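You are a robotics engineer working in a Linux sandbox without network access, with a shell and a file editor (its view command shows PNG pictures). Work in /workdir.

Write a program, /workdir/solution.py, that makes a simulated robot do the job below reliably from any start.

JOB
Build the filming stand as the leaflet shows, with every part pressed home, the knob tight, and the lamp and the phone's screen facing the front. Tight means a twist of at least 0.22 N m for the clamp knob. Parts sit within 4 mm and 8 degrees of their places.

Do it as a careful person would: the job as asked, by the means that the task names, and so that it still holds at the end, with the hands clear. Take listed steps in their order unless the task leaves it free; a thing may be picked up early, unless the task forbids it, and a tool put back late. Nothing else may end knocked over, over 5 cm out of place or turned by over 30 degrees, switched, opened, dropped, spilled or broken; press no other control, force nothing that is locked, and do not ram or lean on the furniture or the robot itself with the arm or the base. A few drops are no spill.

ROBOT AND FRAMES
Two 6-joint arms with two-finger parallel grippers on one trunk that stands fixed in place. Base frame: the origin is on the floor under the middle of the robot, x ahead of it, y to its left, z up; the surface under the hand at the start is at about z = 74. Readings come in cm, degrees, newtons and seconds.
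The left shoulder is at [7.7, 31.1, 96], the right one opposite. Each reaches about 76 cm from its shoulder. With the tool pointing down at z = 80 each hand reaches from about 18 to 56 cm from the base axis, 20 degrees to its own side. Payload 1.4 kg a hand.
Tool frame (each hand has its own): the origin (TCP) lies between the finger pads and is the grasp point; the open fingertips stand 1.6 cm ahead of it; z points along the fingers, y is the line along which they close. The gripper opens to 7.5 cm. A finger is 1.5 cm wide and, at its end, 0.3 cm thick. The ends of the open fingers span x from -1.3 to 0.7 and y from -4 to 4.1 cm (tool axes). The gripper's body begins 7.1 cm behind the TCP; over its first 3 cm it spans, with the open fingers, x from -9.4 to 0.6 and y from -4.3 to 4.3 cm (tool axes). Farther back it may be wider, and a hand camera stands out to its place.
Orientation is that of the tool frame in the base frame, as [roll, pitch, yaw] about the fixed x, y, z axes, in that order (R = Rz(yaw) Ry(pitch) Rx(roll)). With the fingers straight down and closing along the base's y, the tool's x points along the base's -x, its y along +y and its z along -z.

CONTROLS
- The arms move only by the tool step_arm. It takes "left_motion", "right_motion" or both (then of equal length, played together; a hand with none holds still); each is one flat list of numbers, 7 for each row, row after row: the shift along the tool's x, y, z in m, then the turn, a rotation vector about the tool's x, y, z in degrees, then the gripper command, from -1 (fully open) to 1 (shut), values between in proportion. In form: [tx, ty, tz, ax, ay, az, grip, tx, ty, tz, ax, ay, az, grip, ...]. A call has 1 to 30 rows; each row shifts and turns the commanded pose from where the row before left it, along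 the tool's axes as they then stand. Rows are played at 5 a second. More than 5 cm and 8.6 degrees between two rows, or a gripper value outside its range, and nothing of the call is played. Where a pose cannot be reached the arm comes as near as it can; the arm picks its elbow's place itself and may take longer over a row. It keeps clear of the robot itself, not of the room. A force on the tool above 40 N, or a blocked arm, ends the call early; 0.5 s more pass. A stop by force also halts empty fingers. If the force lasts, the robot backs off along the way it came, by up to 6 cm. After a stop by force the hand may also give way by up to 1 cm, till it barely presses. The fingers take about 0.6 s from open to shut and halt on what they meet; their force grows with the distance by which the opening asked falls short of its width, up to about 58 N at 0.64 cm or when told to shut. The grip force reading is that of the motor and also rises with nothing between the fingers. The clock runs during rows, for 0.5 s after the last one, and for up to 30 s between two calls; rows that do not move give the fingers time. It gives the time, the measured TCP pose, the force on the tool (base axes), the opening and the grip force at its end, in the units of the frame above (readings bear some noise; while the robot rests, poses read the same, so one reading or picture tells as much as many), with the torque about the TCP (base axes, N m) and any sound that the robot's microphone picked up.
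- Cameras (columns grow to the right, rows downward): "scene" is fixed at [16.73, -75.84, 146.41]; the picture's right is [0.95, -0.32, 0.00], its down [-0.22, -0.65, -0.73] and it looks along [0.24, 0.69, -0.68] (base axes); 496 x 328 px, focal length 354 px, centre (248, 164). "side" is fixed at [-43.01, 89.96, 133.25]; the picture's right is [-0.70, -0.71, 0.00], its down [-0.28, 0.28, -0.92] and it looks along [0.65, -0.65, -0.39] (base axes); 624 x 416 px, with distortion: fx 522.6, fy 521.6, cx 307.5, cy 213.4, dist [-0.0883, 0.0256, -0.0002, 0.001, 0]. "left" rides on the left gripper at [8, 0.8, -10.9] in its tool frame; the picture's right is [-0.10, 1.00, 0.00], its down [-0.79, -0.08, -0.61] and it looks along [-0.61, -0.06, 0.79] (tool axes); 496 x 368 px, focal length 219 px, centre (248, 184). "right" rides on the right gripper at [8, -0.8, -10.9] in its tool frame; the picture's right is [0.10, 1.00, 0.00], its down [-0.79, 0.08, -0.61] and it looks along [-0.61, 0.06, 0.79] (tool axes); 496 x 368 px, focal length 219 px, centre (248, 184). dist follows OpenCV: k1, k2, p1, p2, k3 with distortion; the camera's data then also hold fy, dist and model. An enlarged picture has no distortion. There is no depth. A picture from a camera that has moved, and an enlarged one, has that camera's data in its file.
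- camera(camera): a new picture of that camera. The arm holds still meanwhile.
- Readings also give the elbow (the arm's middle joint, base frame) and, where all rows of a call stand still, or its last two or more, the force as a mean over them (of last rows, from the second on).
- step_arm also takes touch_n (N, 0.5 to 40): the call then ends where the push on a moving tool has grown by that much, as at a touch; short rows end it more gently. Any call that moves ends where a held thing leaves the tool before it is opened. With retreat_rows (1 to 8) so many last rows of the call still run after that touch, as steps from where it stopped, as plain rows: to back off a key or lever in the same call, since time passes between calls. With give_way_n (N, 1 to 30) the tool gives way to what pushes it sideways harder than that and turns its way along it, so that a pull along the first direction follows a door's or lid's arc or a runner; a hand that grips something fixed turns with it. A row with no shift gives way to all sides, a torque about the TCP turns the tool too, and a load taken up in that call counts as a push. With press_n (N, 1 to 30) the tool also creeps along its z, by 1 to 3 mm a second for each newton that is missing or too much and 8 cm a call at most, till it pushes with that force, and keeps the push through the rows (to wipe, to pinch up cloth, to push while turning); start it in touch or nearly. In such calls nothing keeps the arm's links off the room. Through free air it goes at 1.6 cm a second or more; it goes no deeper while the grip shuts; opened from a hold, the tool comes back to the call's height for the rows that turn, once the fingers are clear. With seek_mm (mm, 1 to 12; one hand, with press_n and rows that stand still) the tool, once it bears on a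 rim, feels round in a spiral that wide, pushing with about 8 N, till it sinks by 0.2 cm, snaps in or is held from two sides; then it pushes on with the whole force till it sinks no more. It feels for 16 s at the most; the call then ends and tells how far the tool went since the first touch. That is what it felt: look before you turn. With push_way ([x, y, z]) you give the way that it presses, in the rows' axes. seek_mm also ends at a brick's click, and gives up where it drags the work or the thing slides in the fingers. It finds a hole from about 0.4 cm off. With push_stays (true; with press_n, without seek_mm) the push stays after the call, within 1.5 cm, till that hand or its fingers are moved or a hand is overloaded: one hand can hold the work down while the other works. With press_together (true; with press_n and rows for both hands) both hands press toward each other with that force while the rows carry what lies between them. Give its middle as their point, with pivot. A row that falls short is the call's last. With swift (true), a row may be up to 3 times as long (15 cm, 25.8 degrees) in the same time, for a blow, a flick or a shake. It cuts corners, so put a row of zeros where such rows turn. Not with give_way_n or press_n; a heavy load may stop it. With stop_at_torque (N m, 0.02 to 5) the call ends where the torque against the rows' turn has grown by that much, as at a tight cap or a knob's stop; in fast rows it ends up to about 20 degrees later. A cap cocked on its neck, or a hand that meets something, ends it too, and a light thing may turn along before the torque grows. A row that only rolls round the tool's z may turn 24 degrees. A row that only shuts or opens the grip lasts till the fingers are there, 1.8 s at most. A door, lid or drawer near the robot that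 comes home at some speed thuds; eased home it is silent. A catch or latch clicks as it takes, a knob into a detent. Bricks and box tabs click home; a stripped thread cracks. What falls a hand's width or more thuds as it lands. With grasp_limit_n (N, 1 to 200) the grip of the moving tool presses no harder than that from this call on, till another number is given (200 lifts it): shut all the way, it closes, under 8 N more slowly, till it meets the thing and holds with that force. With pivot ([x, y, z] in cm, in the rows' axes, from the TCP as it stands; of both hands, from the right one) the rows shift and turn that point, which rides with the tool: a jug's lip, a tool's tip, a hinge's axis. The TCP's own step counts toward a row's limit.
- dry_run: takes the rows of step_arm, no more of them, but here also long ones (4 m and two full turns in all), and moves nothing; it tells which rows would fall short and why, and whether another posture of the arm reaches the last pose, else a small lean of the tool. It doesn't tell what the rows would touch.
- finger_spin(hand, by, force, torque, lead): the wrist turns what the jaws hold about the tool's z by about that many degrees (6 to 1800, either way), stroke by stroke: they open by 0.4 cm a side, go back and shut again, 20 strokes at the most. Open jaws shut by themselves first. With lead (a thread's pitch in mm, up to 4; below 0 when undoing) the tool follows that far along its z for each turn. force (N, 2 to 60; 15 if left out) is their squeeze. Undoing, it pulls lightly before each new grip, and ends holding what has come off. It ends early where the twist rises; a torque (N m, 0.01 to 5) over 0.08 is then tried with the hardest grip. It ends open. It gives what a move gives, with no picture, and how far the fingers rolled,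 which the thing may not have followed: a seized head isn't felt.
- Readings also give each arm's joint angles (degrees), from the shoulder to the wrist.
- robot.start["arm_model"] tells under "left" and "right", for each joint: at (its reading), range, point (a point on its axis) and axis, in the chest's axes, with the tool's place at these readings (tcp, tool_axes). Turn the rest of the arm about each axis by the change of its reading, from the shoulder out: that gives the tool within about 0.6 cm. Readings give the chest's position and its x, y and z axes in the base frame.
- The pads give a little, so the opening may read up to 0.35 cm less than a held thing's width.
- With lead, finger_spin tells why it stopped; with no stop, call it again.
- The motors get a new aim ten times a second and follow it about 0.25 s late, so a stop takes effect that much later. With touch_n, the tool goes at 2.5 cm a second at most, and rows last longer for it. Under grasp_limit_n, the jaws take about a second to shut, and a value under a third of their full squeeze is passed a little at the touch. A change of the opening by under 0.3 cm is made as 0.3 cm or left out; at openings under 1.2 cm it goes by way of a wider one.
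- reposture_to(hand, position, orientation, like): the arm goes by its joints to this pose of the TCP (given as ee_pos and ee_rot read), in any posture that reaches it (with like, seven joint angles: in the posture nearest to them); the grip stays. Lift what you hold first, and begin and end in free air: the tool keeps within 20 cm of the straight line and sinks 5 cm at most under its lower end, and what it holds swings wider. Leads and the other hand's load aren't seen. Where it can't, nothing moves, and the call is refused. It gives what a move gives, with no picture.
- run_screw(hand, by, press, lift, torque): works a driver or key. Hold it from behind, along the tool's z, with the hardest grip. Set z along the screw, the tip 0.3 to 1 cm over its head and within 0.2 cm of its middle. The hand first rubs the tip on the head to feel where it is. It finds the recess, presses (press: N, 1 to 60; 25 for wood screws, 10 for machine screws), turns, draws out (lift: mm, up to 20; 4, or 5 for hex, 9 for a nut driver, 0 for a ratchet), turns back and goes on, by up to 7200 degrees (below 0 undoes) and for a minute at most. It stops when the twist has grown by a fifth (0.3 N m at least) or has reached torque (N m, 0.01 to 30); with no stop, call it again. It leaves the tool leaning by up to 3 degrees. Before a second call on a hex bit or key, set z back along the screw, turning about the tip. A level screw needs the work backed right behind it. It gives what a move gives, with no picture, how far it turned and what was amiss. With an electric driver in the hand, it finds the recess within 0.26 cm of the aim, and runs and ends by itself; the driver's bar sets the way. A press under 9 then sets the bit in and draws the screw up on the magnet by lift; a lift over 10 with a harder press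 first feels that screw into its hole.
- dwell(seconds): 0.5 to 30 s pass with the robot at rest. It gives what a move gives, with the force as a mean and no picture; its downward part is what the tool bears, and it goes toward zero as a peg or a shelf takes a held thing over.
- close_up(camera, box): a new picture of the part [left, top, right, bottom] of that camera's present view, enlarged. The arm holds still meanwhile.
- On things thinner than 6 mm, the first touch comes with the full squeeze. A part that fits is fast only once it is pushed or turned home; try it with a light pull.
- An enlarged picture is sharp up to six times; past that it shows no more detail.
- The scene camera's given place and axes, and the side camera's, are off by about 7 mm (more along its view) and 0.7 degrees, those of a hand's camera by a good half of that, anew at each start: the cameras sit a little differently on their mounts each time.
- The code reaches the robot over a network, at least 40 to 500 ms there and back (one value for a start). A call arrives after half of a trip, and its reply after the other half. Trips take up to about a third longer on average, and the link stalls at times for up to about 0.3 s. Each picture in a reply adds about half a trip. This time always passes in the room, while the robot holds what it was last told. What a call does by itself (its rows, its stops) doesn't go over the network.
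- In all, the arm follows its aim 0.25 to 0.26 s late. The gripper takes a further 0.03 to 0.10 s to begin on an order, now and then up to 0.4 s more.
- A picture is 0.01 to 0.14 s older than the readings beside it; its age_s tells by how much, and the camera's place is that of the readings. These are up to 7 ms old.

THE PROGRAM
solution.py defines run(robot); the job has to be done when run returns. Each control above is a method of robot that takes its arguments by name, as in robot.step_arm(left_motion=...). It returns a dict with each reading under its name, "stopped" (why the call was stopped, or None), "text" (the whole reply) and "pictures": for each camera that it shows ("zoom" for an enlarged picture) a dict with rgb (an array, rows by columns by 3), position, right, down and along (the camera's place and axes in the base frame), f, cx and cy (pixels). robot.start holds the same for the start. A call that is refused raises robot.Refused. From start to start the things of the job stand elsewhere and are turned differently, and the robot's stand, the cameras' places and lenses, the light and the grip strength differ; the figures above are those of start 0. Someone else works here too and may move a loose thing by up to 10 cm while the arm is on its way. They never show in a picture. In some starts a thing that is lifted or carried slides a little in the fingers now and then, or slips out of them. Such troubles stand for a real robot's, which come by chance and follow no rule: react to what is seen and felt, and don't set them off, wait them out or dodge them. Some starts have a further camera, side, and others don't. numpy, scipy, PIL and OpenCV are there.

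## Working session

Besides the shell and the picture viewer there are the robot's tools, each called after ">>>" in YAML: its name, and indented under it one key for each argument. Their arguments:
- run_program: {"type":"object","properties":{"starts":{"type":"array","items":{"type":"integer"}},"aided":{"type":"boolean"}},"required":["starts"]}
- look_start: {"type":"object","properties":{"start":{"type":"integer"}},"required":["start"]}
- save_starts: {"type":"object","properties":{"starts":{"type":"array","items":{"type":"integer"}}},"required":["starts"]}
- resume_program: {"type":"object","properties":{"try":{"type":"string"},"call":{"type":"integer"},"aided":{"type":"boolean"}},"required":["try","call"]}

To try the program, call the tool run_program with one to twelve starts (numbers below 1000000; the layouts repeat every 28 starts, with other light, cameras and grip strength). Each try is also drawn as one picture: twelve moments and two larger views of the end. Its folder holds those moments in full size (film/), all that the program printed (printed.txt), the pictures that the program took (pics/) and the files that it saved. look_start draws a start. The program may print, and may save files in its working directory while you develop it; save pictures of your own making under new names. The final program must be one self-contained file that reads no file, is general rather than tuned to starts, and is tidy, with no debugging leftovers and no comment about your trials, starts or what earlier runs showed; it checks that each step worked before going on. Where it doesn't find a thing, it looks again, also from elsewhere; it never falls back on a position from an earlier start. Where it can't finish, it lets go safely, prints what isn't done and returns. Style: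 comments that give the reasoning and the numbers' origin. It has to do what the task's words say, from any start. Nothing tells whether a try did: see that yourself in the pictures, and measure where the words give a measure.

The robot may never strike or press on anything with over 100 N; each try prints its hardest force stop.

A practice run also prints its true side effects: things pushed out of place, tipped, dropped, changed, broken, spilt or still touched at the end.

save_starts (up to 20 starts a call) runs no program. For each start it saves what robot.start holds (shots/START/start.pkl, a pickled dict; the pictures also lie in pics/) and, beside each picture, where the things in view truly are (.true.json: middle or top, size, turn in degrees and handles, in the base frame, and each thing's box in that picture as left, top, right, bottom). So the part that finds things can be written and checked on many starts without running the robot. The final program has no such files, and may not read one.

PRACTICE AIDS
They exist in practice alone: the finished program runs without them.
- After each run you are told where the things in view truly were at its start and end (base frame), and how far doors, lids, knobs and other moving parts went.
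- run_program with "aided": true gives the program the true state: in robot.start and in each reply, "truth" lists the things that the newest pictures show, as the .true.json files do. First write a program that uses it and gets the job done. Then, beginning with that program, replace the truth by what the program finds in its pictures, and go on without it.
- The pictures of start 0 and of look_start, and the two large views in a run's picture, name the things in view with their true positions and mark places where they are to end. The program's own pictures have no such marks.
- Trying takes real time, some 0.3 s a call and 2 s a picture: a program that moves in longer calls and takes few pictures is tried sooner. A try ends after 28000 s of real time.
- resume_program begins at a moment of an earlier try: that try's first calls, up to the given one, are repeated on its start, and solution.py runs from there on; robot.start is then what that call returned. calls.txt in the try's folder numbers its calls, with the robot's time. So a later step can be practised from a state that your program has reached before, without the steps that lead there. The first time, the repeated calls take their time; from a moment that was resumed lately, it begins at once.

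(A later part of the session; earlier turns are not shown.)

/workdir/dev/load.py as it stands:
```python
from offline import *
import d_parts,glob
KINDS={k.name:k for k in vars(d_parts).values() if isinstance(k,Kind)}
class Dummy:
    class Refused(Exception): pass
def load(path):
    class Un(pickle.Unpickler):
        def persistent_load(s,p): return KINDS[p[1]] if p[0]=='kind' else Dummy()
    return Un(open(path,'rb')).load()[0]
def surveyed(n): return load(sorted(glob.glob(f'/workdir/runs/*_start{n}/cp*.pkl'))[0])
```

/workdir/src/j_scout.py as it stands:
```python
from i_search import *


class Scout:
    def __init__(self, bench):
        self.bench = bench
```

```bash
cd /workdir && cat src/k_job.py dev/aid.py dev/simjob.py dev/offline.py
```

```text
from j_scout import *

# --------------------------------------------------------------------------------------
# The job.
# --------------------------------------------------------------------------------------
SLIP = spread(0.5, 0.05, 0.5, 2, 9, 2)     # how a thing may slide between the pads, in the tool's axes
NUDGE = spread(0.8, 0.8, 0, 0, 0, 8)       # how a thing may be pushed about on the table
SEATED = spread(0.04, 0.04, 0.04, 0.6, 0.6, 1.5)  # the play of a part in its seat


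def in_axes(T, cov):
    return turned(T) @ cov @ turned(T).T


class Job:
    def __init__(self, robot):
        self.robot, self.bench = robot, Bench(robot)
        self.planner, self.scout = Planner(self.bench), Scout(self.bench)
        self.placed, self.built = {}, []

    # ---- looking while at work

    def look_at_load(self, arm):
        """Check that the hand still holds its load, and see how."""
        thing = arm.load
        if arm.width < 0.4:
            raise Trouble(f"the {thing.name} is not in the hand")
        view = self.bench.picture(arm.side, thing.corners)
        if self.bench.observe(view, thing, jump=SLIP).support < 0.35:
            raise Trouble(f"the {thing.name} does not sit in the hand as it should")

    def look_at_stand(self, arm, points=None, margin=1.0, jump=None, camera=None):
        """Fit the held part and all built parts in one picture, so that the camera's errors cancel."""
        view = self.bench.picture(camera or arm.side, points, margin)
        fits = [self.bench.observe(view, thing, jump=jump if thing.kind is BASE else None) for thing in self.built]
        if arm.load:
            self.bench.observe(view, arm.load, jump=None if camera else SLIP)
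        return sum(f.support * f.count for f in fits) / (1 + sum(f.count for f in fits))

    # ---- taking and letting go

    def grasp(self, thing, plan):
        """Come in along the fingers, close them on the thing, and check the width."""
        bench, arm = self.bench, plan.arm
        bench.park(bench.other(arm))
        arm.opening = plan.opening
        bench.go(arm, thing.T @ plan.grasp @ shift(z=-BACK))
        view = bench.picture(arm.side, thing.corners, 1.5)
        if bench.observe(view, thing, jump=NUDGE if thing.parent is bench.room else None).support < 0.35:
            thing.checked = False
            raise Trouble(f"the {thing.name} is not where it was")
        T = thing.T @ plan.grasp
        for back, allowed in ((2, spread(0.2, 0.15, 0.4, 2, 2, 2)), (0, spread(0.15, 0.12, 0.12, 2, 2, 2))):
            if not arm.line(T @ shift(z=-back), 0.3):
                raise Trouble(f"the hand was stopped short of the {thing.name}")
            arm.settle(T @ shift(z=-back), T[:3, 3], in_axes(T, allowed))
        arm.grip(0, thing.kind.squeeze)
        # The pads give, so the opening reads up to 0.35 cm less than the width; foam gives more.
        if not -0.5 - (thing.kind is WINDSCREEN) < arm.width - plan.width < 0.25:
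            thing.checked = False
            raise Trouble(f"the fingers did not close on the {thing.name} as planned")

    def take(self, thing, plan):
        """Grasp a thing and lift it clear of where it lay or stood."""
        arm = plan.arm
        self.grasp(thing, plan)
        thing.hand_to(arm)
        # The pads square the thing up and centre it.
        middle = apply(thing.local @ plan.grasp, PAD * Z)
        squared = shift(y=-middle[1]) @ about(middle, swing((thing.local @ plan.grasp)[:3, 1], Y)) @ thing.local
        thing.reset(arm, squared, spread(0.15, 0.05, 0.15, 1, 2, 1))
        arm.load = thing
        if not arm.line(shift(z=3) @ arm.T, 0.3):
            raise Trouble(f"the {thing.name} did not come up freely")
        self.look_at_load(arm)

    def let_go(self, arm, parent):
        """Open just enough to leave, and draw back along the fingers."""
        thing, arm.load = arm.load, None
        if thing:
            thing.hand_to(parent)
        arm.grip(arm.width + 1.2)
        arm.line(arm.T @ shift(z=-BACK))

    def tool_at(self, plan, height):
        """The tool's pose at which its load is this far above its goal."""
        return shift(z=height) @ plan.T @ inv(plan.arm.load.local)

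    def height(self, plan):
        """How far the load is above its goal."""
        return plan.arm.load.middle[2] - apply(plan.T, plan.arm.load.kind.shape.middle)[2]

    def set_down(self, plan):
        bench, arm = self.bench, plan.arm
        thing = arm.load
        bench.go(arm, self.tool_at(plan, 2))
        self.look_at_load(arm)
        arm.line(self.tool_at(plan, 1), 0.2)
        arm.settle(self.tool_at(plan, 1), thing.middle, spread(0.4, 0.4, 0.3, 1.5, 1.5, 3))
        arm.line(self.tool_at(plan, -0.25), 0.12)
        self.let_go(arm, bench.room)
        thing.loosen(spread(0.15, 0.15, 0.5, 4, 4, 2))
        bench.rests_like(thing, plan.T)
        thing.checked = bench.observe(bench.picture(arm.side, thing.corners, 1.5), thing, jump=NUDGE).support > 0.45

    # ---- fitting a part

    def line_up(self, plan):
        """Hold the load's lower end 0.4 cm over its mate's mouth, to within 0.5 mm as the camera sees it."""
        arm, depth = plan.arm, plan.goal.depth
        for gap in (1.0, 0.4):
            mouth = plan.T[:3, 3] + depth * Z
            if abs(self.height(plan) - depth - gap) > 0.3:
                arm.line(self.tool_at(plan, depth + gap), 0.2)
            error = arm.settle(self.tool_at(plan, depth + gap), mouth, spread(0.05, 0.05, 0.2, 1, 1, 1) * (1 + 8 * (gap > 0.5)))
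            self.look_at_stand(arm, np.vstack([plan.goal.parent.corners, arm.load.corners]))
            if gap < 0.5:
                for camera in self.bench.eyes.keys() - SIDES:
                    self.look_at_stand(arm, mouth[None], 6, camera=camera)
                self.look_at_stand(arm, mouth + np.outer((2.5, -1.5), Z), 3)
        return arm.settle(self.tool_at(plan, depth + 0.4), mouth, spread(0.05, 0.05, 0.2, 1, 1, 1))

    def enter(self, plan):
        """Bring the load's lower end into its mate."""
        bench, arm, goal = self.bench, plan.arm, plan.goal
        bench.go(arm, self.tool_at(plan, goal.rise + 1))
        self.look_at_load(arm)
        self.look_at_stand(arm, jump=NUDGE)
        arm.line(self.tool_at(plan, goal.rise), 0.2)
        arm.settle(self.tool_at(plan, goal.rise), plan.T[:3, 3] + goal.depth * Z, spread(0.15, 0.15, 0.4, 2, 2, 2))
        bite = min(goal.depth, 0.9)
        for attempt in range(4):
            self.line_up(plan)
            arm.line(self.tool_at(plan, goal.depth - bite - 0.3), 0.1)
            if self.height(plan) > goal.depth - bite / 2 and attempt % 2:
                arm.play([arm.rest(arm.q)] * 3, press_n=9, seek_mm=4, push_way=(-arm.T[2, :3]).tolist())
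            if self.height(plan) < goal.depth - bite / 2:
                return
            arm.line(shift(z=1) @ arm.T, 0.2)
        raise Trouble(f"the {arm.load.name} does not go in")

    def sink(self, plan):
        """Slide the load down in short strokes, each aimed at the mate's axis anew."""
        arm, stuck = plan.arm, 0
        while stuck < 3 and self.height(plan) > plan.short + 0.25:
            before = self.height(plan)
            arm.line(self.tool_at(plan, max(plan.short - 0.1, before - 2)), 0.2, force=-3 * stuck * Z)
            stuck = stuck + 1 if self.height(plan) > before - 0.15 else 0

    def push(self, arm, most=32):
        """Push straight down, ever harder, until a snap is heard. Returns whether it was."""
        arm.heard.clear()
        for force in (*np.arange(8, most, 6), most):
            if not arm.play([arm.rest(arm.q, -(force - step) * Z) for step in (3, 0, 0)]) or any("snap" in sound for sound in arm.heard):
                break
        arm.play([arm.rest(arm.q, -share * force * Z) for share in (0.5, 0.2)])
        arm.play([arm.rest(arm.q)])
        return any("snap" in sound for sound in arm.heard)

    def upright_grasp(self, thing):
        """The grasp on a seated part that bends the soft wrist least under a push."""
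        G, obstacles = grasps(thing.kind), self.bench.obstacles(thing)
        costs, openings = self.planner.picking(thing.kind, thing.T, obstacles)
        costs += wrist_lever(thing.T @ G.poses) / 1.5 + np.linalg.norm(apply(G.poses, PAD * Z[None])[:, 0, :2], axis=1)
        a, i = np.unravel_index(costs.argmin(), costs.shape)
        if np.isinf(costs[a, i]):
            raise Trouble(f"the {thing.name} cannot be reached to press it")
        return Plan(costs[a, i], self.planner.arms[a], G.poses[i], G.widths[i], openings[i])

    def seat(self, thing, goal):
        """From now on a part rides on its mate."""
        symmetry = min(thing.kind.symmetries, key=lambda S: apart(goal.T @ S, thing.T)[1])
        thing.reset(goal.parent, goal.local @ symmetry, SEATED)

    def drag(self, base, path, plan):
        """Slide the base along a path. It is too heavy for one hand, which bears just 1.2 kg of it."""
        bench, arm = self.bench, plan.arm
        self.grasp(base, plan)
        base.hand_to(arm)
        arm.load, pull, reached = base, 3.0, 0
        for _ in range(40):
            lacking = [far + angle / 4 for far, angle in (apart(base.T, T) for T in path)]
            reached = int(np.argmin(lacking))
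            if lacking[-1] < 1.2 or arm.width < 2:
                break
            ahead = reached + int(np.argmax(np.r_[lacking[reached + 1:], 9] > 5))
            T, before = path[min(max(ahead, reached + 1), len(path) - 1)] @ inv(base.local), arm.T
            way = (T[:3, 3] - before[:3, 3]) * (1, 1, 0)
            arm.line(T, 0.4, force=pull * way / max(norm(way), 1))
            # The pull that overcomes the base's friction is found by trying.
            short = (T[:3, 3] - arm.T[:3, 3]) @ way / max(norm(way), 1)
            pull = float(np.clip(pull + 1.5 * short, 0, 14))
        base.hand_to(bench.room)
        arm.load = None
        arm.play([arm.rest(arm.q)] * 2)
        self.let_go(arm, bench.room)
        base.loosen(spread(0.6, 0.6, 1, 5, 5, 3))
        bench.rests_like(base, path[0])
        base.checked = False

    def move_base(self):
        bench, base = self.bench, self.bench.all(BASE)[0]
        self.scout.inspect(base)
        path, blocking = self.planner.base_path(base)
        bench.reserved = [(BASE.body, T) for T in path[::2]]
        for thing in sorted(blocking, key=lambda t: -t.middle[2]):
            self.scout.inspect(thing)
            plan = self.planner.aside(thing)
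            self.take(thing, plan)
            self.set_down(plan)
        while len(path) > 1:
            plan, far = self.planner.dragging(base, path)
            self.drag(base, path[:far], plan)
            self.scout.inspect(base)
            path = path[far - 1:]
        bench.reserved = [(Shape(box(32, 24, 0, 20, "black", (2, 0)), None), base.T)]
        self.built.append(base)
        return base

    def fit_part(self, kind, goal):
        bench = self.bench
        thing = min((t for t in bench.all(kind) if t not in self.built), key=lambda t: norm(t.middle - goal.T[:3, 3]))
        for _ in range(4):
            self.scout.inspect(thing)
            plan = self.planner.carry(thing, goal)
            if plan is None:
                raise Trouble(f"no way to carry the {thing.name}")
            self.take(thing, plan)
            if plan.goal is goal:
                break
            self.set_down(plan)
        arm = plan.arm
        self.enter(plan)
        self.sink(plan)
        if kind is KNOB:
            self.tighten(plan)
        else:
            if kind is not REMOTE and (plan.short > 0.1 or wrist_lever(arm.T) > 6.5):
                self.let_go(arm, goal.parent)
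                self.seat(thing, goal)
                thing.loosen(spread(0, 0, 0.3, 1, 1, 1))
                plan = self.upright_grasp(thing)
                arm = plan.arm
                self.grasp(thing, plan)
            if kind is not REMOTE:
                self.push(arm)
        self.let_go(arm, goal.parent)
        self.seat(thing, goal)
        self.built.append(thing)
        self.placed[kind] = thing
        self.look_at_stand(arm, thing.corners, 2)

    def tighten(self, plan):
        arm = plan.arm
        arm.take(self.robot.finger_spin(hand=arm.side, by=1800, force=15, torque=0.3, lead=1.25))
        arm.aim = None

    def work(self):
        self.scout.survey()
        base = self.move_base()
        for kind, goal in leaflet(base, self.placed):
            self.fit_part(kind, goal)
        for arm in self.bench.arms.values():
            self.bench.park(arm)


def wrist_lever(tools):
    """How far to the side of the TCP the wrist stands."""
    return np.linalg.norm(tools[..., :2, 0] * TOOL[0] + tools[..., :2, 2] * TOOL[1], axis=-1)
"""logging hooks and truth-based scout"""
from harness import *
import k_job
from k_job import Job,Scout,wrist_lever
sl=lambda T:round(math.degrees(math.acos(np.clip(-T[2,2],-1,1))))
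def wrap(cls,name,before=None,after=None):
    f=getattr(cls,name)
    def g(self,*a,**k):
        if before: before(self,*a,**k)
        r=f(self,*a,**k)
        if after: after(self,r,*a,**k)
        return r
    setattr(cls,name,g)
def hooks():
    now=lambda j:f"[{j.robot.n} t={j.robot.last['t']:.0f}]"
    wrap(Job,'grasp',lambda j,th,p:log(now(j),'GRASP',th.name,p.arm.side,f'cost {p.cost:.1f} slant {sl(th.T@p.grasp)}',('' if p.goal is None else f'-> {sl(p.T@p.grasp)} to {p.T[:3,3].round(1)} short {p.short:.1f}'),'at',th.middle.round(1),'grip',p.grasp[:3,3]),
         lambda j,r,th,p:log('  width',p.arm.width,'want',p.width,'off',between(th.T@p.grasp,p.arm.T)*DEG))
    wrap(Job,'take',None,lambda j,r,th,p:log('  in hand',between(inv(p.grasp),th.local)*DEG,'F',p.arm.reply[p.arm.side+'_ft_force']))
    st=lambda tag:(lambda j,r,p:log(' ',now(j),tag,'off',between(p.T,p.arm.load.T)*DEG,'h %.2f'%j.height(p),'F',p.arm.reply[p.arm.side+'_ft_force']))
    for n in('line_up','enter','sink'): wrap(Job,n,None,st(n))
    wrap(Job,'push',None,lambda j,r,arm,**k:log(' ',now(j),'push snap',r,'lever %.1f'%wrist_lever(arm.T)))
    wrap(Job,'fit_part',lambda j,k,g:(save(j,j.robot,k.name),log(now(j),'STEP',k.name)),lambda j,r,k,g:log(now(j),'DONE',k.name,truth_of(j.robot,j.placed[k])))
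def truthful(n):
    def survey(s):
        b=s.bench;from_truth(b,n)
        for a in b.arms.values(): b.calibrate_eye(a)
        for a in b.arms.values(): b.park(a)
    def inspect(s,th):
        b=s.bench
        if th.checked: return
        arm=b.go_look(th.middle,26);v=b.picture(arm.side,th.corners,2)
        if hasattr(th,'cands'): disambiguate(b,th,v);th.cands=[0]
        b.observe(v,th,jump=k_job.NUDGE);th.checked=True
    Scout.survey=survey;Scout.inspect=inspect
def main(robot,aided=True):
    try:
        n=int(os.getcwd().split('start')[-1]);hooks()
        if aided: truthful(n)
        r=resumed(robot)
        if r:
            j=r[1];k=len(j.built)-1
            for i,(kind,goal) in enumerate(k_job.leaflet(j.built[0],j.placed)):
                if i>=k: j.fit_part(kind,goal)
        else:
            patch();Job(Proxy(robot)).work()
    except Exception: log(traceback.format_exc())
from offline import *
from k_job import *
sl=lambda T:round(math.degrees(math.acos(-T[2,2])))
def why(b,pl,th,goal):
    o=b.obstacles(th);f=lambda c:np.isfinite(c).sum(1)
    return 'reach',f(pl.reach(th.kind,th.T,2.5,[],slice(None))),'alone',f(pl.picking(th.kind,th.T,[(b.board.kind.body,b.board.T)])[0]),'pick',f(pl.picking(th.kind,th.T,o)[0]),'place',f(pl.placing(th.kind,goal,o)[0]) if goal else ''
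def run(n):
    b=scene(n);pl=Planner(b);base=get(b,BASE)[0];placed={};done=[];o=[];t0=time.time();I=np.eye(6)*.01
    for t in b.things:
        if t.kind.steady and len(candidates(t.t))>1:
            # lowest-lying candidate that does not sink
            t.reset(b.room,max(candidates(t.t),key=lambda T:round(apply(T,t.kind.body.corners)[:,2].min(),1)),I)
    path,blocking=pl.base_path(base);b.reserved=[(BASE.body,T) for T in path[::2]]
    o.append(f'site {path[-1][:2,3].round()} clear')
    for th in blocking:
        p=pl.aside(th);o.append(th.name[:4] if p else f'NONE {th.name} {why(b,pl,th,None)}')
        if p: th.reset(b.room,p.T,I)
    while len(path)>1:
        try: p,far=pl.dragging(base,path)
        except Trouble: o.append('NO DRAG');base.reset(b.room,path[-1],I);break
        o.append(f'drag {p.arm.side[0]}{sl(base.T@p.grasp)}');path=path[far-1:];base.reset(b.room,path[0],I)
    b.reserved=[(Shape(box(32,24,0,20,"black",(2,0)),None),base.T)]
    for kind,goal in leaflet(base,placed):
        th=min([t for t in get(b,kind) if t not in done],key=lambda t:norm(t.middle-goal.T[:3,3]));e=kind.name[:2]+':'
        for k in range(3):
            p=pl.carry(th,goal)
            if not p: e+=f'NONE at {th.middle[:2].round()} up {th.T[:3,2]} {why(b,pl,th,goal)}';break
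            e+=p.arm.side[0]
            if p.goal is goal: e+=f'{p.cost:.0f}';break
            th.reset(b.room,p.T,I)
        o.append(e);th.reset(goal.parent,goal.local,I);placed[kind]=th;done.append(th)
    print(n,*o,f'{time.time()-t0:.0f}s',flush=True)
if __name__=='__main__':
    for n in sys.argv[1:]: run(int(n))
from dbg import *
from i_search import *
from gt import fulltruth
NAMES={'stand base':BASE,'spacer sleeve':SLEEVE,'short stand arm':SHORT_ARM,'long stand arm':LONG_ARM,'medium stand arm':MEDIUM_ARM,'shutter remote':REMOTE,'square column':COLUMN,'clamp knob':KNOB,'microphone':MICROPHONE,'foam windscreen':WINDSCREEN,'video lamp':LAMP,'phone cradle':CRADLE,'phone':PHONE,'phone block':PHONE_BLOCK,'parts block':PARTS_BLOCK,'work board':WORK_BOARD}
def candidates(t):
    k=NAMES[t['name']];c=pose(p=t['centre']);m=pose(p=-k.shape.middle)
    extra={'medium stand arm':-90,'short stand arm':180}.get(t['name'],0)
    if t['tilt']<1: return [c@turn(Z,t['yaw']+extra)@m]
    if t['tilt']<20: return [c@turn(Z,t['yaw'])@turn(a,t['tilt'])@turn(Z,extra)@m for a in (X,-X,Y,-Y)]
    return [c@turn(Z,t['yaw']+j*90)@turn(Y,t['tilt'])@turn(Z,r)@m for j in range(4) for r in ((90,270) if k in(LAMP,CRADLE) else (0,))]
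class Fake:
    class Refused(Exception): pass
    def __init__(s,n): s.start=pickle.load(open(f'/workdir/shots/{n}/start.pkl','rb'))
def scene(n):
    b=Bench(Fake(n))
    for t in fulltruth(n):
        k=NAMES[t['name']];th=b.add(k,candidates(t)[0],spread(.1,.1,.05,.5,.5,1));th.t=t
    return b
def get(b,kind): return [t for t in b.things if t.kind is kind]
COL={'black':(20,20,20),'dark':(70,70,70),'white':(255,255,255),'red':(220,30,30),'blue':(30,80,220),'yellow':(240,200,0),'metal':(170,200,210),'light':(235,235,200),'purple':(130,40,190),'orange':(255,120,0),'wood':(190,140,80),'mat':(150,150,150),'led':(255,255,150),'hole':(0,0,0)}
def topview(b,k=3.0,extra=()):
    im=np.full((int(72*k),int(130*k),3),205,np.uint8)
    px=lambda p:np.c_[(65-p[:,1])*k,(80-p[:,0])*k].round().astype(np.int32)
    S=[(apply(t.T,s.corners),COL[s.colour]) for t in b.things for s in t.kind.shape.solids]+[(s.corners,(90,90,110)) for s in TRUNK.solids]
    for c,col in sorted(S,key=lambda e:e[0][:,2].max()): cv2.fillConvexPoly(im,cv2.convexHull(px(c)),col)
    for shape,T in extra:
        for s in shape.solids: cv2.polylines(im,[cv2.convexHull(px(apply(T,s.corners)))],True,(0,160,0))
    for y in(30,-30): cv2.circle(im,tuple(map(int,px(np.array([[6,y]]))[0])),int(42*k),(180,180,220))
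    return im
```

```bash
cd /workdir && cat src/i_search.py src/j_scout.py dev/s2.py
```

```text
from h_plan import *

# --------------------------------------------------------------------------------------
# Finding things wherever and however they lie. Poses are guessed by laying a model edge on
# an edge in a picture, judged by edges and colours in all views, and the best are fitted.
# --------------------------------------------------------------------------------------
# Hue and its half-width, least and most saturation, least and most brightness, with the bench top as
# grey of brightness 1. The ranges hold nine tenths of what each colour shows in light, shade and glare.
COLOURS = {"black": (0, 180, 0, 0.4, 0, 0.6), "dark": (0, 180, 0, 0.15, 0.15, 0.75), "mat": (0, 180, 0, 0.12, 0.7, 1.2),
           "metal": (0, 180, 0, 0.3, 0.5, 9), "light": (0, 180, 0, 0.25, 0.5, 9), "white": (0, 180, 0, 0.14, 1.15, 9),
           "red": (2, 7, 0.3, 1, 0.25, 9), "orange": (24, 4, 0.62, 1, 0.3, 9), "yellow": (40, 4, 0.5, 1, 0.35, 9),
           "blue": (221, 12, 0.3, 1, 0.25, 9), "purple": (290, 45, 0.18, 1, 0.2, 9), "wood": (30, 5, 0.3, 0.58, 0.35, 9),
           "hole": (0, 180, 0.2, 1, 0, 0.9), "led": (38, 14, 0.08, 0.55, 0.9, 9), "phone": (0, 180, 0, 1, 0, 1.1),
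           "bench": (0, 180, 0, 0.3, 0.65, 1.6)}
SUPPORTS = (WORK_BOARD, PHONE_BLOCK, PHONE_IN_BLOCK, PARTS_BLOCK, BASE)  # flat things that others may lie on
# The holes in which parts stand: 2.2 cm deep for the column, 1.4 for a peg, 1.7 for the phone.
PEG_HOLES = [(PHONE_BLOCK, shift(1.8, 0, 0.8) @ turn(Z, 90)), (PARTS_BLOCK, shift(3, 0, 0.8)), (PARTS_BLOCK, shift(-3, -6, 0.8))]
HOLES = {COLUMN: [(PARTS_BLOCK, shift(-3, 7))], PHONE: [(PHONE_BLOCK, shift(-2, 0, 0.45) @ turn(Z, 90))],
         CRADLE: PEG_HOLES, LAMP: PEG_HOLES, MICROPHONE: PEG_HOLES}
DIRECTIONS = np.array([(math.sqrt(1 - z * z) * math.cos(2.4 * k), math.sqrt(1 - z * z) * math.sin(2.4 * k), z)
                       for k, z in enumerate(np.linspace(-0.992, 0.992, 128))])


def likeness(hsv, ranges):
    """1 within a colour's ranges, falling to 0 outside."""
    hue, half, least_s, most_s, least_v, most_v = np.moveaxis(np.asarray(ranges, np.float32), -1, 0)
    off = np.abs((hsv[..., 0] * np.float32(1.5) - hue + 180) % 360 - 180)
    s, v = hsv[..., 1] / np.float32(250), hsv[..., 2] / np.float32(80)
    excess = np.max([(off - half) / 5, (least_s - s) / 0.1, (s - most_s) / 0.1, (least_v - v) / 0.2, (v - most_v) / 0.2], 0)
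    return np.clip(1 - excess, 0, 1)


class Looks:
    """For each direction from which a kind is seen: some points on its edges, on its faces and just outside it."""

    def __init__(self, kind):
        shape, rows = kind.shape, []
        points, normals, colours = surface(shape.solids, shape.reach / 7)
        inner = np.minimum(cKDTree(shape.point).query(points)[0] / 0.25, 1) ** 2
        ranges = np.array([COLOURS[colour] for colour in colours])
        for direction in DIRECTIONS:
            eye = shape.middle + 9000 * direction
            edge, along, out, _ = shape.outline(eye, 1 + len(shape.point) // 400)
            halo = edge + 0.9 * out
            halo = halo[~shape.hides(halo - 50 * direction, eye) & out.any(1)]
            i = np.linspace(0, len(edge) - 1, 56).astype(int)
            area = (0.01 + inner) * np.maximum(normals @ direction, 0) * ~shape.hides(points + 0.02 * normals, eye)
            j = np.searchsorted(np.cumsum(area), (np.arange(24) + 0.5) / 24 * area.sum())
            rows.append((edge[i], along[i], np.r_[points[j], halo[np.linspace(0, len(halo) - 1, 16).astype(int)]],
                         np.r_[ranges[j], [COLOURS["bench"]] * 16]))
        self.edges, self.along, self.faces, self.ranges = (np.array(column, np.float32) for column in zip(*rows))
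        self.keys = [c for c in sorted(set(colours)) if np.mean(colours == c) > 0.15 and c != "phone"]


looks = functools.lru_cache(None)(Looks)


class Clues:
    """A view's edges and colours, and the part of it that the robot and the known things account for."""

    def __init__(self, view, bench):
        self.view = view
        image = view.smooth(0.8)
        gx, gy = (cv2.Sobel(image, cv2.CV_32F, *order, scale=0.25) for order in ((1, 0), (0, 1)))
        size = np.hypot(gx, gy)
        gx, gy = (np.take_along_axis(g, size.argmax(2)[..., None], 2)[..., 0] for g in (gx, gy))
        floor = 2.5 * np.percentile(size.max(2), 35) + 0.04 * image.mean(2)
        edges = cv2.Canny(np.int16(100 * gx / floor), np.int16(100 * gy / floor), 60, 110, L2gradient=True) > 0
        # The direction of an edge is averaged over some pixels, as twice its angle.
        doubled = cv2.GaussianBlur(np.dstack([gx * gx - gy * gy, 2 * gx * gy]), (0, 0), 1.5)
        angle = (np.arctan2(doubled[..., 1], doubled[..., 0]) / 2 + math.pi / 2) % math.pi
        self.pixels, self.angles = np.argwhere(edges)[:, ::-1], angle[edges]
        # nearness[k]: pixels to the next edge that runs within 17 degrees of k eighths of a half turn.
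        self.nearness = np.array([np.minimum(cv2.distanceTransform(
            np.uint8(~(edges & (np.abs((angle * 8 / math.pi - k + 4) % 8 - 4) < 0.75))), cv2.DIST_L2, 3), 255)
            for k in range(8)], np.uint8)
        self.explain(bench.standing())
        grid = np.mgrid[:view.size[0]:6, :view.size[1]:6].reshape(2, -1).T
        grid = grid[bench.on_table(view.ground(grid, BOARD)) & self.bare[grid[:, 1], grid[:, 0]]]
        grey = np.median(image[grid[:, 1], grid[:, 0]] if len(grid) > 20 else image.reshape(-1, 3), axis=0)
        self.hsv = np.uint8(np.minimum(cv2.cvtColor(image / grey, cv2.COLOR_RGB2HSV) * (1 / 1.5, 250, 80), 255))

    def explain(self, things):
        view = self.view
        view.camera = view.eye.T
        known, filled = np.zeros((2, *view.size[::-1]), np.uint8)

        def fill(mask, shape, T):
            for solid in shape.solids:
                corners = apply(T, solid.corners)
                if (apply(inv(view.camera), corners)[:, 2] > 0).any():
                    cv2.fillConvexPoly(mask, cv2.convexHull(np.int32(view.project(corners).round())), 1)

        for shape, T in view.covers:
            fill(known, shape, view.camera @ T)
        for centre, radius in view.balls:
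            depth = apply(inv(view.camera), centre)[2]
            if depth > radius:
                cv2.circle(known, np.int32(view.project(centre)).tolist(), int(view.f * radius / depth), 1, -1)
        for thing in things:
            if thing.kind is not WORK_BOARD:
                fill(filled if thing.kind in SUPPORTS else known, thing.kind.body, thing.T)
            if thing.kind in SUPPORTS:
                points, along, _, _ = thing.kind.shape.outline(apply(inv(thing.T), view.camera[:3, 3]), 2)
                ends = apply(thing.T, points[:, None] + along[:, None] * thing.kind.shape.step * np.array([[-1], [1]]))
                cv2.polylines(known, np.int32(view.project(ends).round()), False, 1)
        self.open = cv2.dilate(known, np.ones((5, 5), np.uint8)) == 0
        self.open[[0, -1]] = self.open[:, [0, -1]] = False
        self.bare = self.open & (filled == 0)

    def at(self, pixels):
        pixels = np.clip(np.rint(pixels), 0, self.view.size - 1).astype(int)
        return pixels[..., 1], pixels[..., 0]

    def judge(self, kind, poses, tolerance):
        """For each pose: the matched and the open share of its edges, of its faces and of its surroundings."""
        view, look = self.view, looks(kind)
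        T = (inv(view.camera) @ poses).astype(np.float32)
        middle = apply(T, kind.shape.middle[None])[:, 0]
        seen = np.argmin(np.einsum("nij,ni->nj", T[:, :3, :3], middle) @ DIRECTIONS.T, 1)
        points, along, faces = apply(T, look.edges[seen]), look.along[seen] @ np.swapaxes(T[:, :3, :3], 1, 2), apply(T, look.faces[seen])
        depth = np.maximum(points[..., 2:], 1)
        flat = points[..., :2] / depth
        run = along[..., :2] - flat * along[..., 2:]
        at = self.at(flat * view.f + view.centre)
        off = self.nearness[(np.rint(np.arctan2(run[..., 1], run[..., 0]) * (8 / math.pi)).astype(int) % 8, *at)]
        edges, edges_open = np.exp(-0.5 * (off / (1 + tolerance * view.f / depth[..., 0])) ** 2), self.open[at]
        at = self.at(faces[..., :2] / np.maximum(faces[..., 2:], 1) * view.f + view.centre)
        colours = likeness(self.hsv[at], look.ranges[seen])
        terms = (edges, edges_open), (colours[:, :24], self.open[at][:, :24]), (colours[:, 24:], self.bare[at][:, 24:])
        return np.array([[(value * counts).mean(1), counts.mean(1)] for value, counts in terms])

    def guess(self, kind, bench, level):
        """Poses in which one of the kind's level edges lies on an open edge beside one of its colours."""
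        view, look = self.view, looks(kind)
        seeds = np.flatnonzero(self.open[self.at(self.pixels)] & bench.on_table(view.ground(self.pixels, BOARD + 1)))
        across = np.c_[-np.sin(self.angles[seeds]), np.cos(self.angles[seeds])]
        beside = self.hsv[self.at(self.pixels[seeds] + np.multiply.outer((-3, 3), across))]
        seeds = seeds[np.max([likeness(beside, COLOURS[key]) for key in look.keys], (0, 1), initial=0) > 0.7]
        if len(seeds) < 15:
            return np.zeros((0, 4, 4))
        seeds = RANDOM.choice(seeds, min(6 * len(seeds), 12000 if kind.shape.reach > 20 else 2500))
        pixels, angles = self.pixels[seeds], self.angles[seeds]
        # The first rest is the most common one.
        poses = np.array(kind.rests)[RANDOM.integers(len(kind.rests), size=len(seeds)) * (RANDOM.random(len(seeds)) < 0.7)]
        side = RANDOM.choice(np.flatnonzero(DIRECTIONS[:, 2] > 0.5), len(seeds))
        seen = np.argmax(np.einsum("nij,ni->nj", poses[:, :3, :3], DIRECTIONS[side]) @ DIRECTIONS.T, 1)
        along = look.along[seen] @ np.swapaxes(poses[:, :3, :3], 1, 2)
        rows, which = np.arange(len(seeds)), (RANDOM.random(along.shape[:2]) * (np.abs(along[..., 2]) < 0.3)).argmax(1)
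        point, along = apply(poses, look.edges[seen, which][:, None])[:, 0], along[rows, which]
        height = level(view.ground(pixels, BOARD + point[:, 2])) + point[:, 2]
        spot = view.ground(pixels, height)
        run = view.ground(pixels + np.c_[np.cos(angles), np.sin(angles)], height) - spot
        yaw = np.arctan2(run[:, 1], run[:, 0]) - np.arctan2(along[:, 1], along[:, 0]) + math.pi * RANDOM.integers(2, size=len(seeds))
        motion = np.tile(np.eye(4), (len(seeds), 1, 1))
        motion[:, :3, :3] = rotations(np.outer(yaw, Z))
        motion[:, :3, 3] = spot - apply(motion, point[:, None])[:, 0]
        return motion @ poses


class Search:
    """A search for things in some views."""

    def __init__(self, bench, views):
        self.bench, self.clues = bench, [Clues(view, bench) for view in views]
        self._map_heights()

    def _map_heights(self):
        """Heights of what a thing may lie on, on a grid of 0.25 cm; each is shrunk by one cell."""
        self.heights = np.full((480, 720), TABLE, np.float32)
        solids = [apply(t.T, solid.corners) for t in self.bench.standing() if t.kind is not LEAFLET for solid in t.kind.body.solids]
        for corners in sorted(solids, key=lambda corners: corners[:, 2].max()):
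            # Nothing lies on what is as narrow and tall as the stand or the phone.
            if corners[:, 2].max() < BOARD + 4:
                cv2.fillConvexPoly(self.heights, cv2.convexHull(np.int32(4 * corners[:, [1, 0]] + (360.5, 0.5))), corners[:, 2].max())
        self.heights = cv2.erode(self.heights, np.ones((3, 3), np.uint8))

    def level(self, points):
        cells = np.clip(np.rint(4 * points[..., :2] + (0, 360)), 0, (479, 719)).astype(int)
        return self.heights[cells[..., 0], cells[..., 1]]

    def dropped(self, kind, poses):
        probes = apply(poses, kind.probes[:120])
        poses = poses.copy()
        poses[:, 2, 3] += (self.level(probes) - probes[..., 2]).max(1)
        return poses

    def judge(self, kind, poses, tolerance, clues=None):
        # What no view shows counts as a poor match.
        sums = np.tile(np.array([[[0.06], [0.3]], [[0.06], [0.3]], [[0.06], [0.1]]]), len(poses))
        middles = apply(poses, kind.shape.middle[None])[:, 0]
        for clue in clues or self.clues:
            view = clue.view
            margin = kind.shape.reach * view.f / np.linalg.norm(middles - view.camera[:3, 3], axis=1)
            near = np.flatnonzero(view.holds(view.project(middles), -0.7 * margin[:, None]))
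            if len(near):
                sums[..., near] += clue.judge(kind, poses[near], tolerance)
        edges, colours, halo = sums[:, 0] / sums[:, 1]
        # A pose other than the usual one needs a little more evidence.
        usual = np.abs(poses[:, 2, 2] - kind.rests[0][2, 2]) < 0.5
        look = (0.2 + 0.8 * colours) * (0.3 + 0.7 * halo) * np.where(usual | (poses[:, 2, 2] > 0.9), 1, 0.9)
        return edges * look, look

    def unlike(self, kind, poses, scores, count):
        """The best few poses that differ from each other."""
        order, chosen = np.argsort(-scores), []
        marks = kind.shape.middle + 0.6 * np.diag(kind.shape.high - kind.shape.middle)
        places = apply(poses[order], marks)
        while len(order) and len(chosen) < count:
            chosen.append(order[0])
            twins = apply(poses[order[0]] @ kind.symmetries, marks)
            far = np.linalg.norm(places[:, None] - twins, axis=-1).max(2).min(1) > 0.4 + 0.15 * kind.shape.reach
            order, places = order[far], places[far]
        return poses[chosen]

    def refine(self, kind, poses):
        """Let each pose creep toward a better match, leaning if it must."""
        reach, middle = kind.shape.reach, kind.shape.middle
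        lean = 0 if kind in SUPPORTS or kind is LEAFLET else 1
        for scale in (1.0, 0.8, 0.6, 0.4, 0.25):
            step = scale * (0.25 + 0.04 * reach)
            trials = np.repeat(poses, 40, 0)
            noise = RANDOM.normal(size=(len(trials), 5)) * (RANDOM.random((len(trials), 5)) < 0.6)
            noise[::40] = 0
            centres = apply(trials, middle[None])[:, 0] + step * noise[:, :3] * (1, 1, 0)
            trials[:, :3, :3] = rotations(noise[:, [3, 4, 2]] * (0.15 * scale * lean, 0.15 * scale * lean, step / reach)) @ trials[:, :3, :3]
            trials[:, :3, 3] = centres - trials[:, :3, :3] @ middle
            trials = self.dropped(kind, trials)
            scores = self.judge(kind, trials, 0.6 * step)[0].reshape(-1, 40)
            poses = trials.reshape(-1, 40, 4, 4)[np.arange(len(poses)), scores.argmax(1)]
        return poses, scores.max(1)

    def showing(self, kind, T, share=0.25):
        """The views that hold a good part of a thing at a pose, the sharpest first."""
        probes = apply(T, kind.probes)
        views = [(clue.view, clue.view.holds(clue.view.project(probes)).mean()) for clue in self.clues]
        views.sort(key=lambda pair: -pair[1] ** 2 * pair[0].f / norm(pair[0].camera[:3, 3] - T[:3, 3]))
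        return [view for view, part in views if part > share]

    def best(self, kind):
        """The likeliest pose of one more thing of this kind, as a fit with its score."""
        self._map_heights()
        tolerance, guesses = 0.15 + 0.03 * kind.shape.reach, []
        for clue in self.clues:
            clue.explain(self.bench.standing())
            poses = clue.guess(kind, self.bench, self.level)
            if len(poses):
                guesses += list(poses[np.argsort(-self.judge(kind, poses, tolerance, [clue])[0])[:150]])
        poses = [block.T @ hole @ turn(Z, angle) for holder, hole in HOLES.get(kind, []) for block in self.bench.all(holder)
                 for angle in range(0, 360 // kind.turns, 180 if kind is PHONE else 90)]
        if poses:
            poses = list(self.unlike(kind, np.array(poses), self.judge(kind, np.array(poses), tolerance)[0], 2))
        if guesses:
            guesses = self.dropped(kind, np.array(guesses))
            leaders = self.unlike(kind, *self.refine(kind, self.unlike(kind, guesses, self.judge(kind, guesses, tolerance)[0], 12)), 2)
            # A thing turned end for end or on its back has much the same outline, so these are tried too.
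            flips = [about(kind.shape.middle, turn(axis, 180)) for axis in (X, Y, Z)]
            flips = [T for T in leaders[0] @ np.array(flips) if max(rest[2, :3] @ T[2, :3] for rest in kind.rests) > 0.8]
            poses += list(self.unlike(kind, *self.refine(kind, np.array([*leaders, *flips])), 4))
        results = []
        for T in poses:
            level = kind in SUPPORTS or kind is LEAFLET
            cov = spread(0.5, 0.5, 0.5, 0.7, 0.7, 2) if level else spread(0.25, 0.25, 0.2, 4, 4, 4)
            result = fit(self.showing(kind, T, 0.1)[:5], [(kind.shape, np.eye(4))], T, cov, self.bench.hiders())
            result.score = result.support * self.judge(kind, result.T[None], 0.1)[1][0] * result.count / (result.count + 10)
            results.append(result)
        return sorted(results, key=lambda result: -result.score)

    def admit(self, views):
        """Take in the views whose cameras can be placed by the known things; returns the others."""
        def landmarks(view):
            view.camera = view.eye.T
            return [t for t in self.bench.standing() if t.kind is WORK_BOARD
                    or view.holds(view.project(apply(t.T, t.kind.probes)), -30).mean() > 0.15]

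        left = []
        for view in sorted(views, key=lambda view: -sum(t.kind.shape.reach for t in landmarks(view))):
            clue, things = Clues(view, self.bench), landmarks(view)
            if self.place_camera(clue, things):
                self.clues.append(clue)
                for thing in things:
                    self.bench.observe(view, thing, 0.42)
            else:
                left.append(view)
        return left

    def place_camera(self, clue, things):
        """A camera may be some cm and degrees off: seek the motion of all known things that fits its picture."""
        bench, view = self.bench, clue.view
        clue.explain([])
        centre = shift(*view.ground(view.size / 2, BOARD))
        H = min(things, key=lambda t: norm(t.middle - centre[:3, 3])).jacobian(centre[:3, 3]) - view.eye.jacobian(centre[:3, 3])
        floor = spread(0.2, 0.2, 0.3, 0.6, 0.6, 0.4)
        prior = bench.belief.covariance(H) + floor
        doubt, root = math.sqrt(prior[0, 0] + prior[1, 1]), np.linalg.cholesky(prior)
        leaders = np.zeros((1, 6))
        for scale, count, keep in ((1.3, 2000, 12), (0.4, 800, 6), (0.15, 400, 3), (0.07, 200, 1)):
            trials = leaders[np.arange(count) % len(leaders)] + scale * RANDOM.standard_normal((count, 6)) * (np.arange(count) >= keep)[:, None]
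            motions = np.tile(centre, (count, 1, 1))
            motions[:, :3, :3] = rotations(trials @ root[3:].T)
            motions[:, :3, 3] += trials @ root[:3].T
            score = -0.02 * (trials ** 2).sum(1)
            for thing in things:
                terms = clue.judge(thing.kind, motions @ inv(centre) @ thing.T, 0.1 + 0.25 * scale * doubt)
                score += 2 * (terms[0, 0] - 0.3 * terms[0, 1]) + terms[1, 0] - 0.6 * terms[1, 1]
            leaders, start = trials[np.argsort(-score)[:keep]], motions[score.argmax()]
        result = fit([view], [(t.kind.shape, inv(centre) @ t.T) for t in things], centre, prior, start=start, rounds=4, wide=False)
        if result.support > 0.42:
            bench.believe(H, centre, prior, result, floor)
        return result.support > 0.42 or doubt < 0.6

    def collect(self, kinds, least):
        """Seek each of these kinds in turn; returns those that were not found."""
        missing = []
        for kind in kinds:
            results = self.best(PHONE_IN_BLOCK if kind is PHONE_BLOCK else kind)
            if results and results[0].score > least:
                self.adopt(kind, results[0])
            else:
                missing.append(kind)
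        return missing

    def adopt(self, kind, result, thing=None):
        """Believe a fit: tie the thing to the camera that shows it best, then let the other views check it."""
        bench, T, views = self.bench, result.T, self.showing(kind, result.T)
        cov = spread(2, 2, 0.3, 5, 5, 5)
        if kind in SUPPORTS:
            T = self.dropped(kind, (shift(*T[:3, 3]) @ turn(Z, heading(T[:, 0])))[None])[0]
            cov = spread(2, 2, 0.03, 0.1, 0.1, 3)
        thing = thing or Thing(kind, bench.room, T, cov)
        thing.reset(bench.room, T, cov)
        bench.things.append(thing)
        for view in views[:1]:
            H = thing.jacobian(T[:3, 3]) - view.eye.jacobian(T[:3, 3])
            bench.belief.update(H, inv(result.cov), inv(result.cov) @ between(T, result.T), spread(0.06, 0.06, 0.1, 0.5, 0.5, 0.4))
        for view in views[1:5]:
            bench.observe(view, thing)
        return thing


def find_board(clue):
    """The board's edges are faint, but all round them its grey is bluer and darker than the table's beige."""
    view, along = clue.view, (np.arange(14) + 0.5) / 7 - 1
    rims = [[(42 * a, s * (17.5 + out), 0) for a in along] for out in (-1.2, 1.2) for s in (1, -1)]
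    ends = [[(s * (42 + out), 17.5 * a, 0) for a in along] for out in (-1.2, 1.2) for s in (1, -1)]
    pairs = np.concatenate([np.reshape(rims, (2, -1, 3)), np.reshape(ends, (2, -1, 3))], 1)
    # A plan of the table in cells of 0.5 cm, from x = -20 and y = -90.
    pixels = view.project(np.dstack([*np.mgrid[-20:110:0.5, -90:90:0.5], np.full((260, 360), BOARD - 0.3)]))
    plan = np.log(view.sample(pixels, 1.0) + 5)
    blue, light = plan[..., 2] - plan[..., 0], np.where(clue.open[clue.at(pixels)], plan[..., 1], np.nan)
    x, y = (np.ravel(cells)[:, None] for cells in np.mgrid[90:180, 110:250])
    best = 0.0, None
    for yaw in np.arange(-110, -69.9, 1.25):
        inside, outside = ((x + dx, y + dy) for dx, dy, _ in np.rint(2 * apply(turn(Z, yaw), pairs)).astype(int).transpose(0, 2, 1))
        bluer, darker = blue[inside] - blue[outside], light[outside] - light[inside]
        score = ((bluer > 0.05) & (bluer < 0.3) & (darker > 0.03) & (darker < 0.45)).mean(1)
        near = score > score.max() - 0.03
        if score.max() > best[0]:
            best = score.max(), shift(np.median(x[near]) / 2 - 20, np.median(y[near]) / 2 - 90, TABLE) @ turn(Z, yaw)
    return best
from i_search import *


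class Scout:
    def __init__(self, bench):
        self.bench = bench
from load import *
def err(b,kind,T,n):
    ts=[t for t in fulltruth(n%28) if NAMES[t['name']] is kind]
    if not ts: return apply(inv(b.board.T),T[:3,3])
    bt=[t for t in fulltruth(n%28) if t['name']=='parts block'][0];ref=b.all(PARTS_BLOCK)
    c=apply(T,kind.shape.middle)-((ref[0].middle-bt['centre'])*[1,1,0] if ref else 0);t=min(ts,key=lambda t:norm(c-t['centre']))
    tilt=math.degrees(math.acos(np.clip(T[2,2],-1,1)))
    return f"{norm(c-t['centre']):.1f}cm tilt {tilt:.0f}/{t['tilt']} BAD" if norm(c-t['centre'])>(1 if ref else 5) or abs(tilt-t['tilt'])>6 else ''
def run(n,show=False):
    b,V=surveyed(n);b.unseen=[];t0=time.time()
    S=Search(b,V[:1]);s,T=find_board(S.clues[0])
    S.adopt(WORK_BOARD,fit(V[:1],[(WORK_BOARD.shape,np.eye(4))],T,spread(.8,.8,.2,.3,.3,1)))
    S=Search(b,V[1:7]);o=[];best=S.best
    def logged(kind):
        R=best(kind);k=PHONE_BLOCK if kind is PHONE_IN_BLOCK else kind
        o.append(f"{kind.name[:7]} {'/'.join('%.2f'%r.score for r in R[:2])} {err(b,k,R[0].T,n) if R else ''};");return R
    S.best=logged
    missing=S.collect((PARTS_BLOCK,PHONE_BLOCK,BASE,LONG_ARM,MEDIUM_ARM,SHORT_ARM),.45);o.append(f'\n   missing {[k.name for k in missing]}')
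    left=S.admit(V[7:]);o.append(f'left {len(left)}')
    missing=S.collect(missing,.4);left=S.admit(left);o.append(f'left {len(left)}')
    missing=S.collect(missing+[LEAFLET,PHONE,REMOTE,WINDSCREEN,LAMP,KNOB,SLEEVE,SLEEVE,SLEEVE,CRADLE,COLUMN,MICROPHONE],.3);o.append(f'MISSING {[k.name for k in missing]}' if missing else '')
    print(n,f'{time.time()-t0:.0f}s',*o,flush=True)
    return b,V
if __name__=='__main__':
    for n in sys.argv[1:]: b,V=run(int(n))
    for v in V: v.camera=v.eye.T
    mont([draw(v,[(t.kind.shape,t.T) for t in b.things if t.kind is not WORK_BOARD]) for v in V[1:]],'v/a.png',4,size=(496,350))
```

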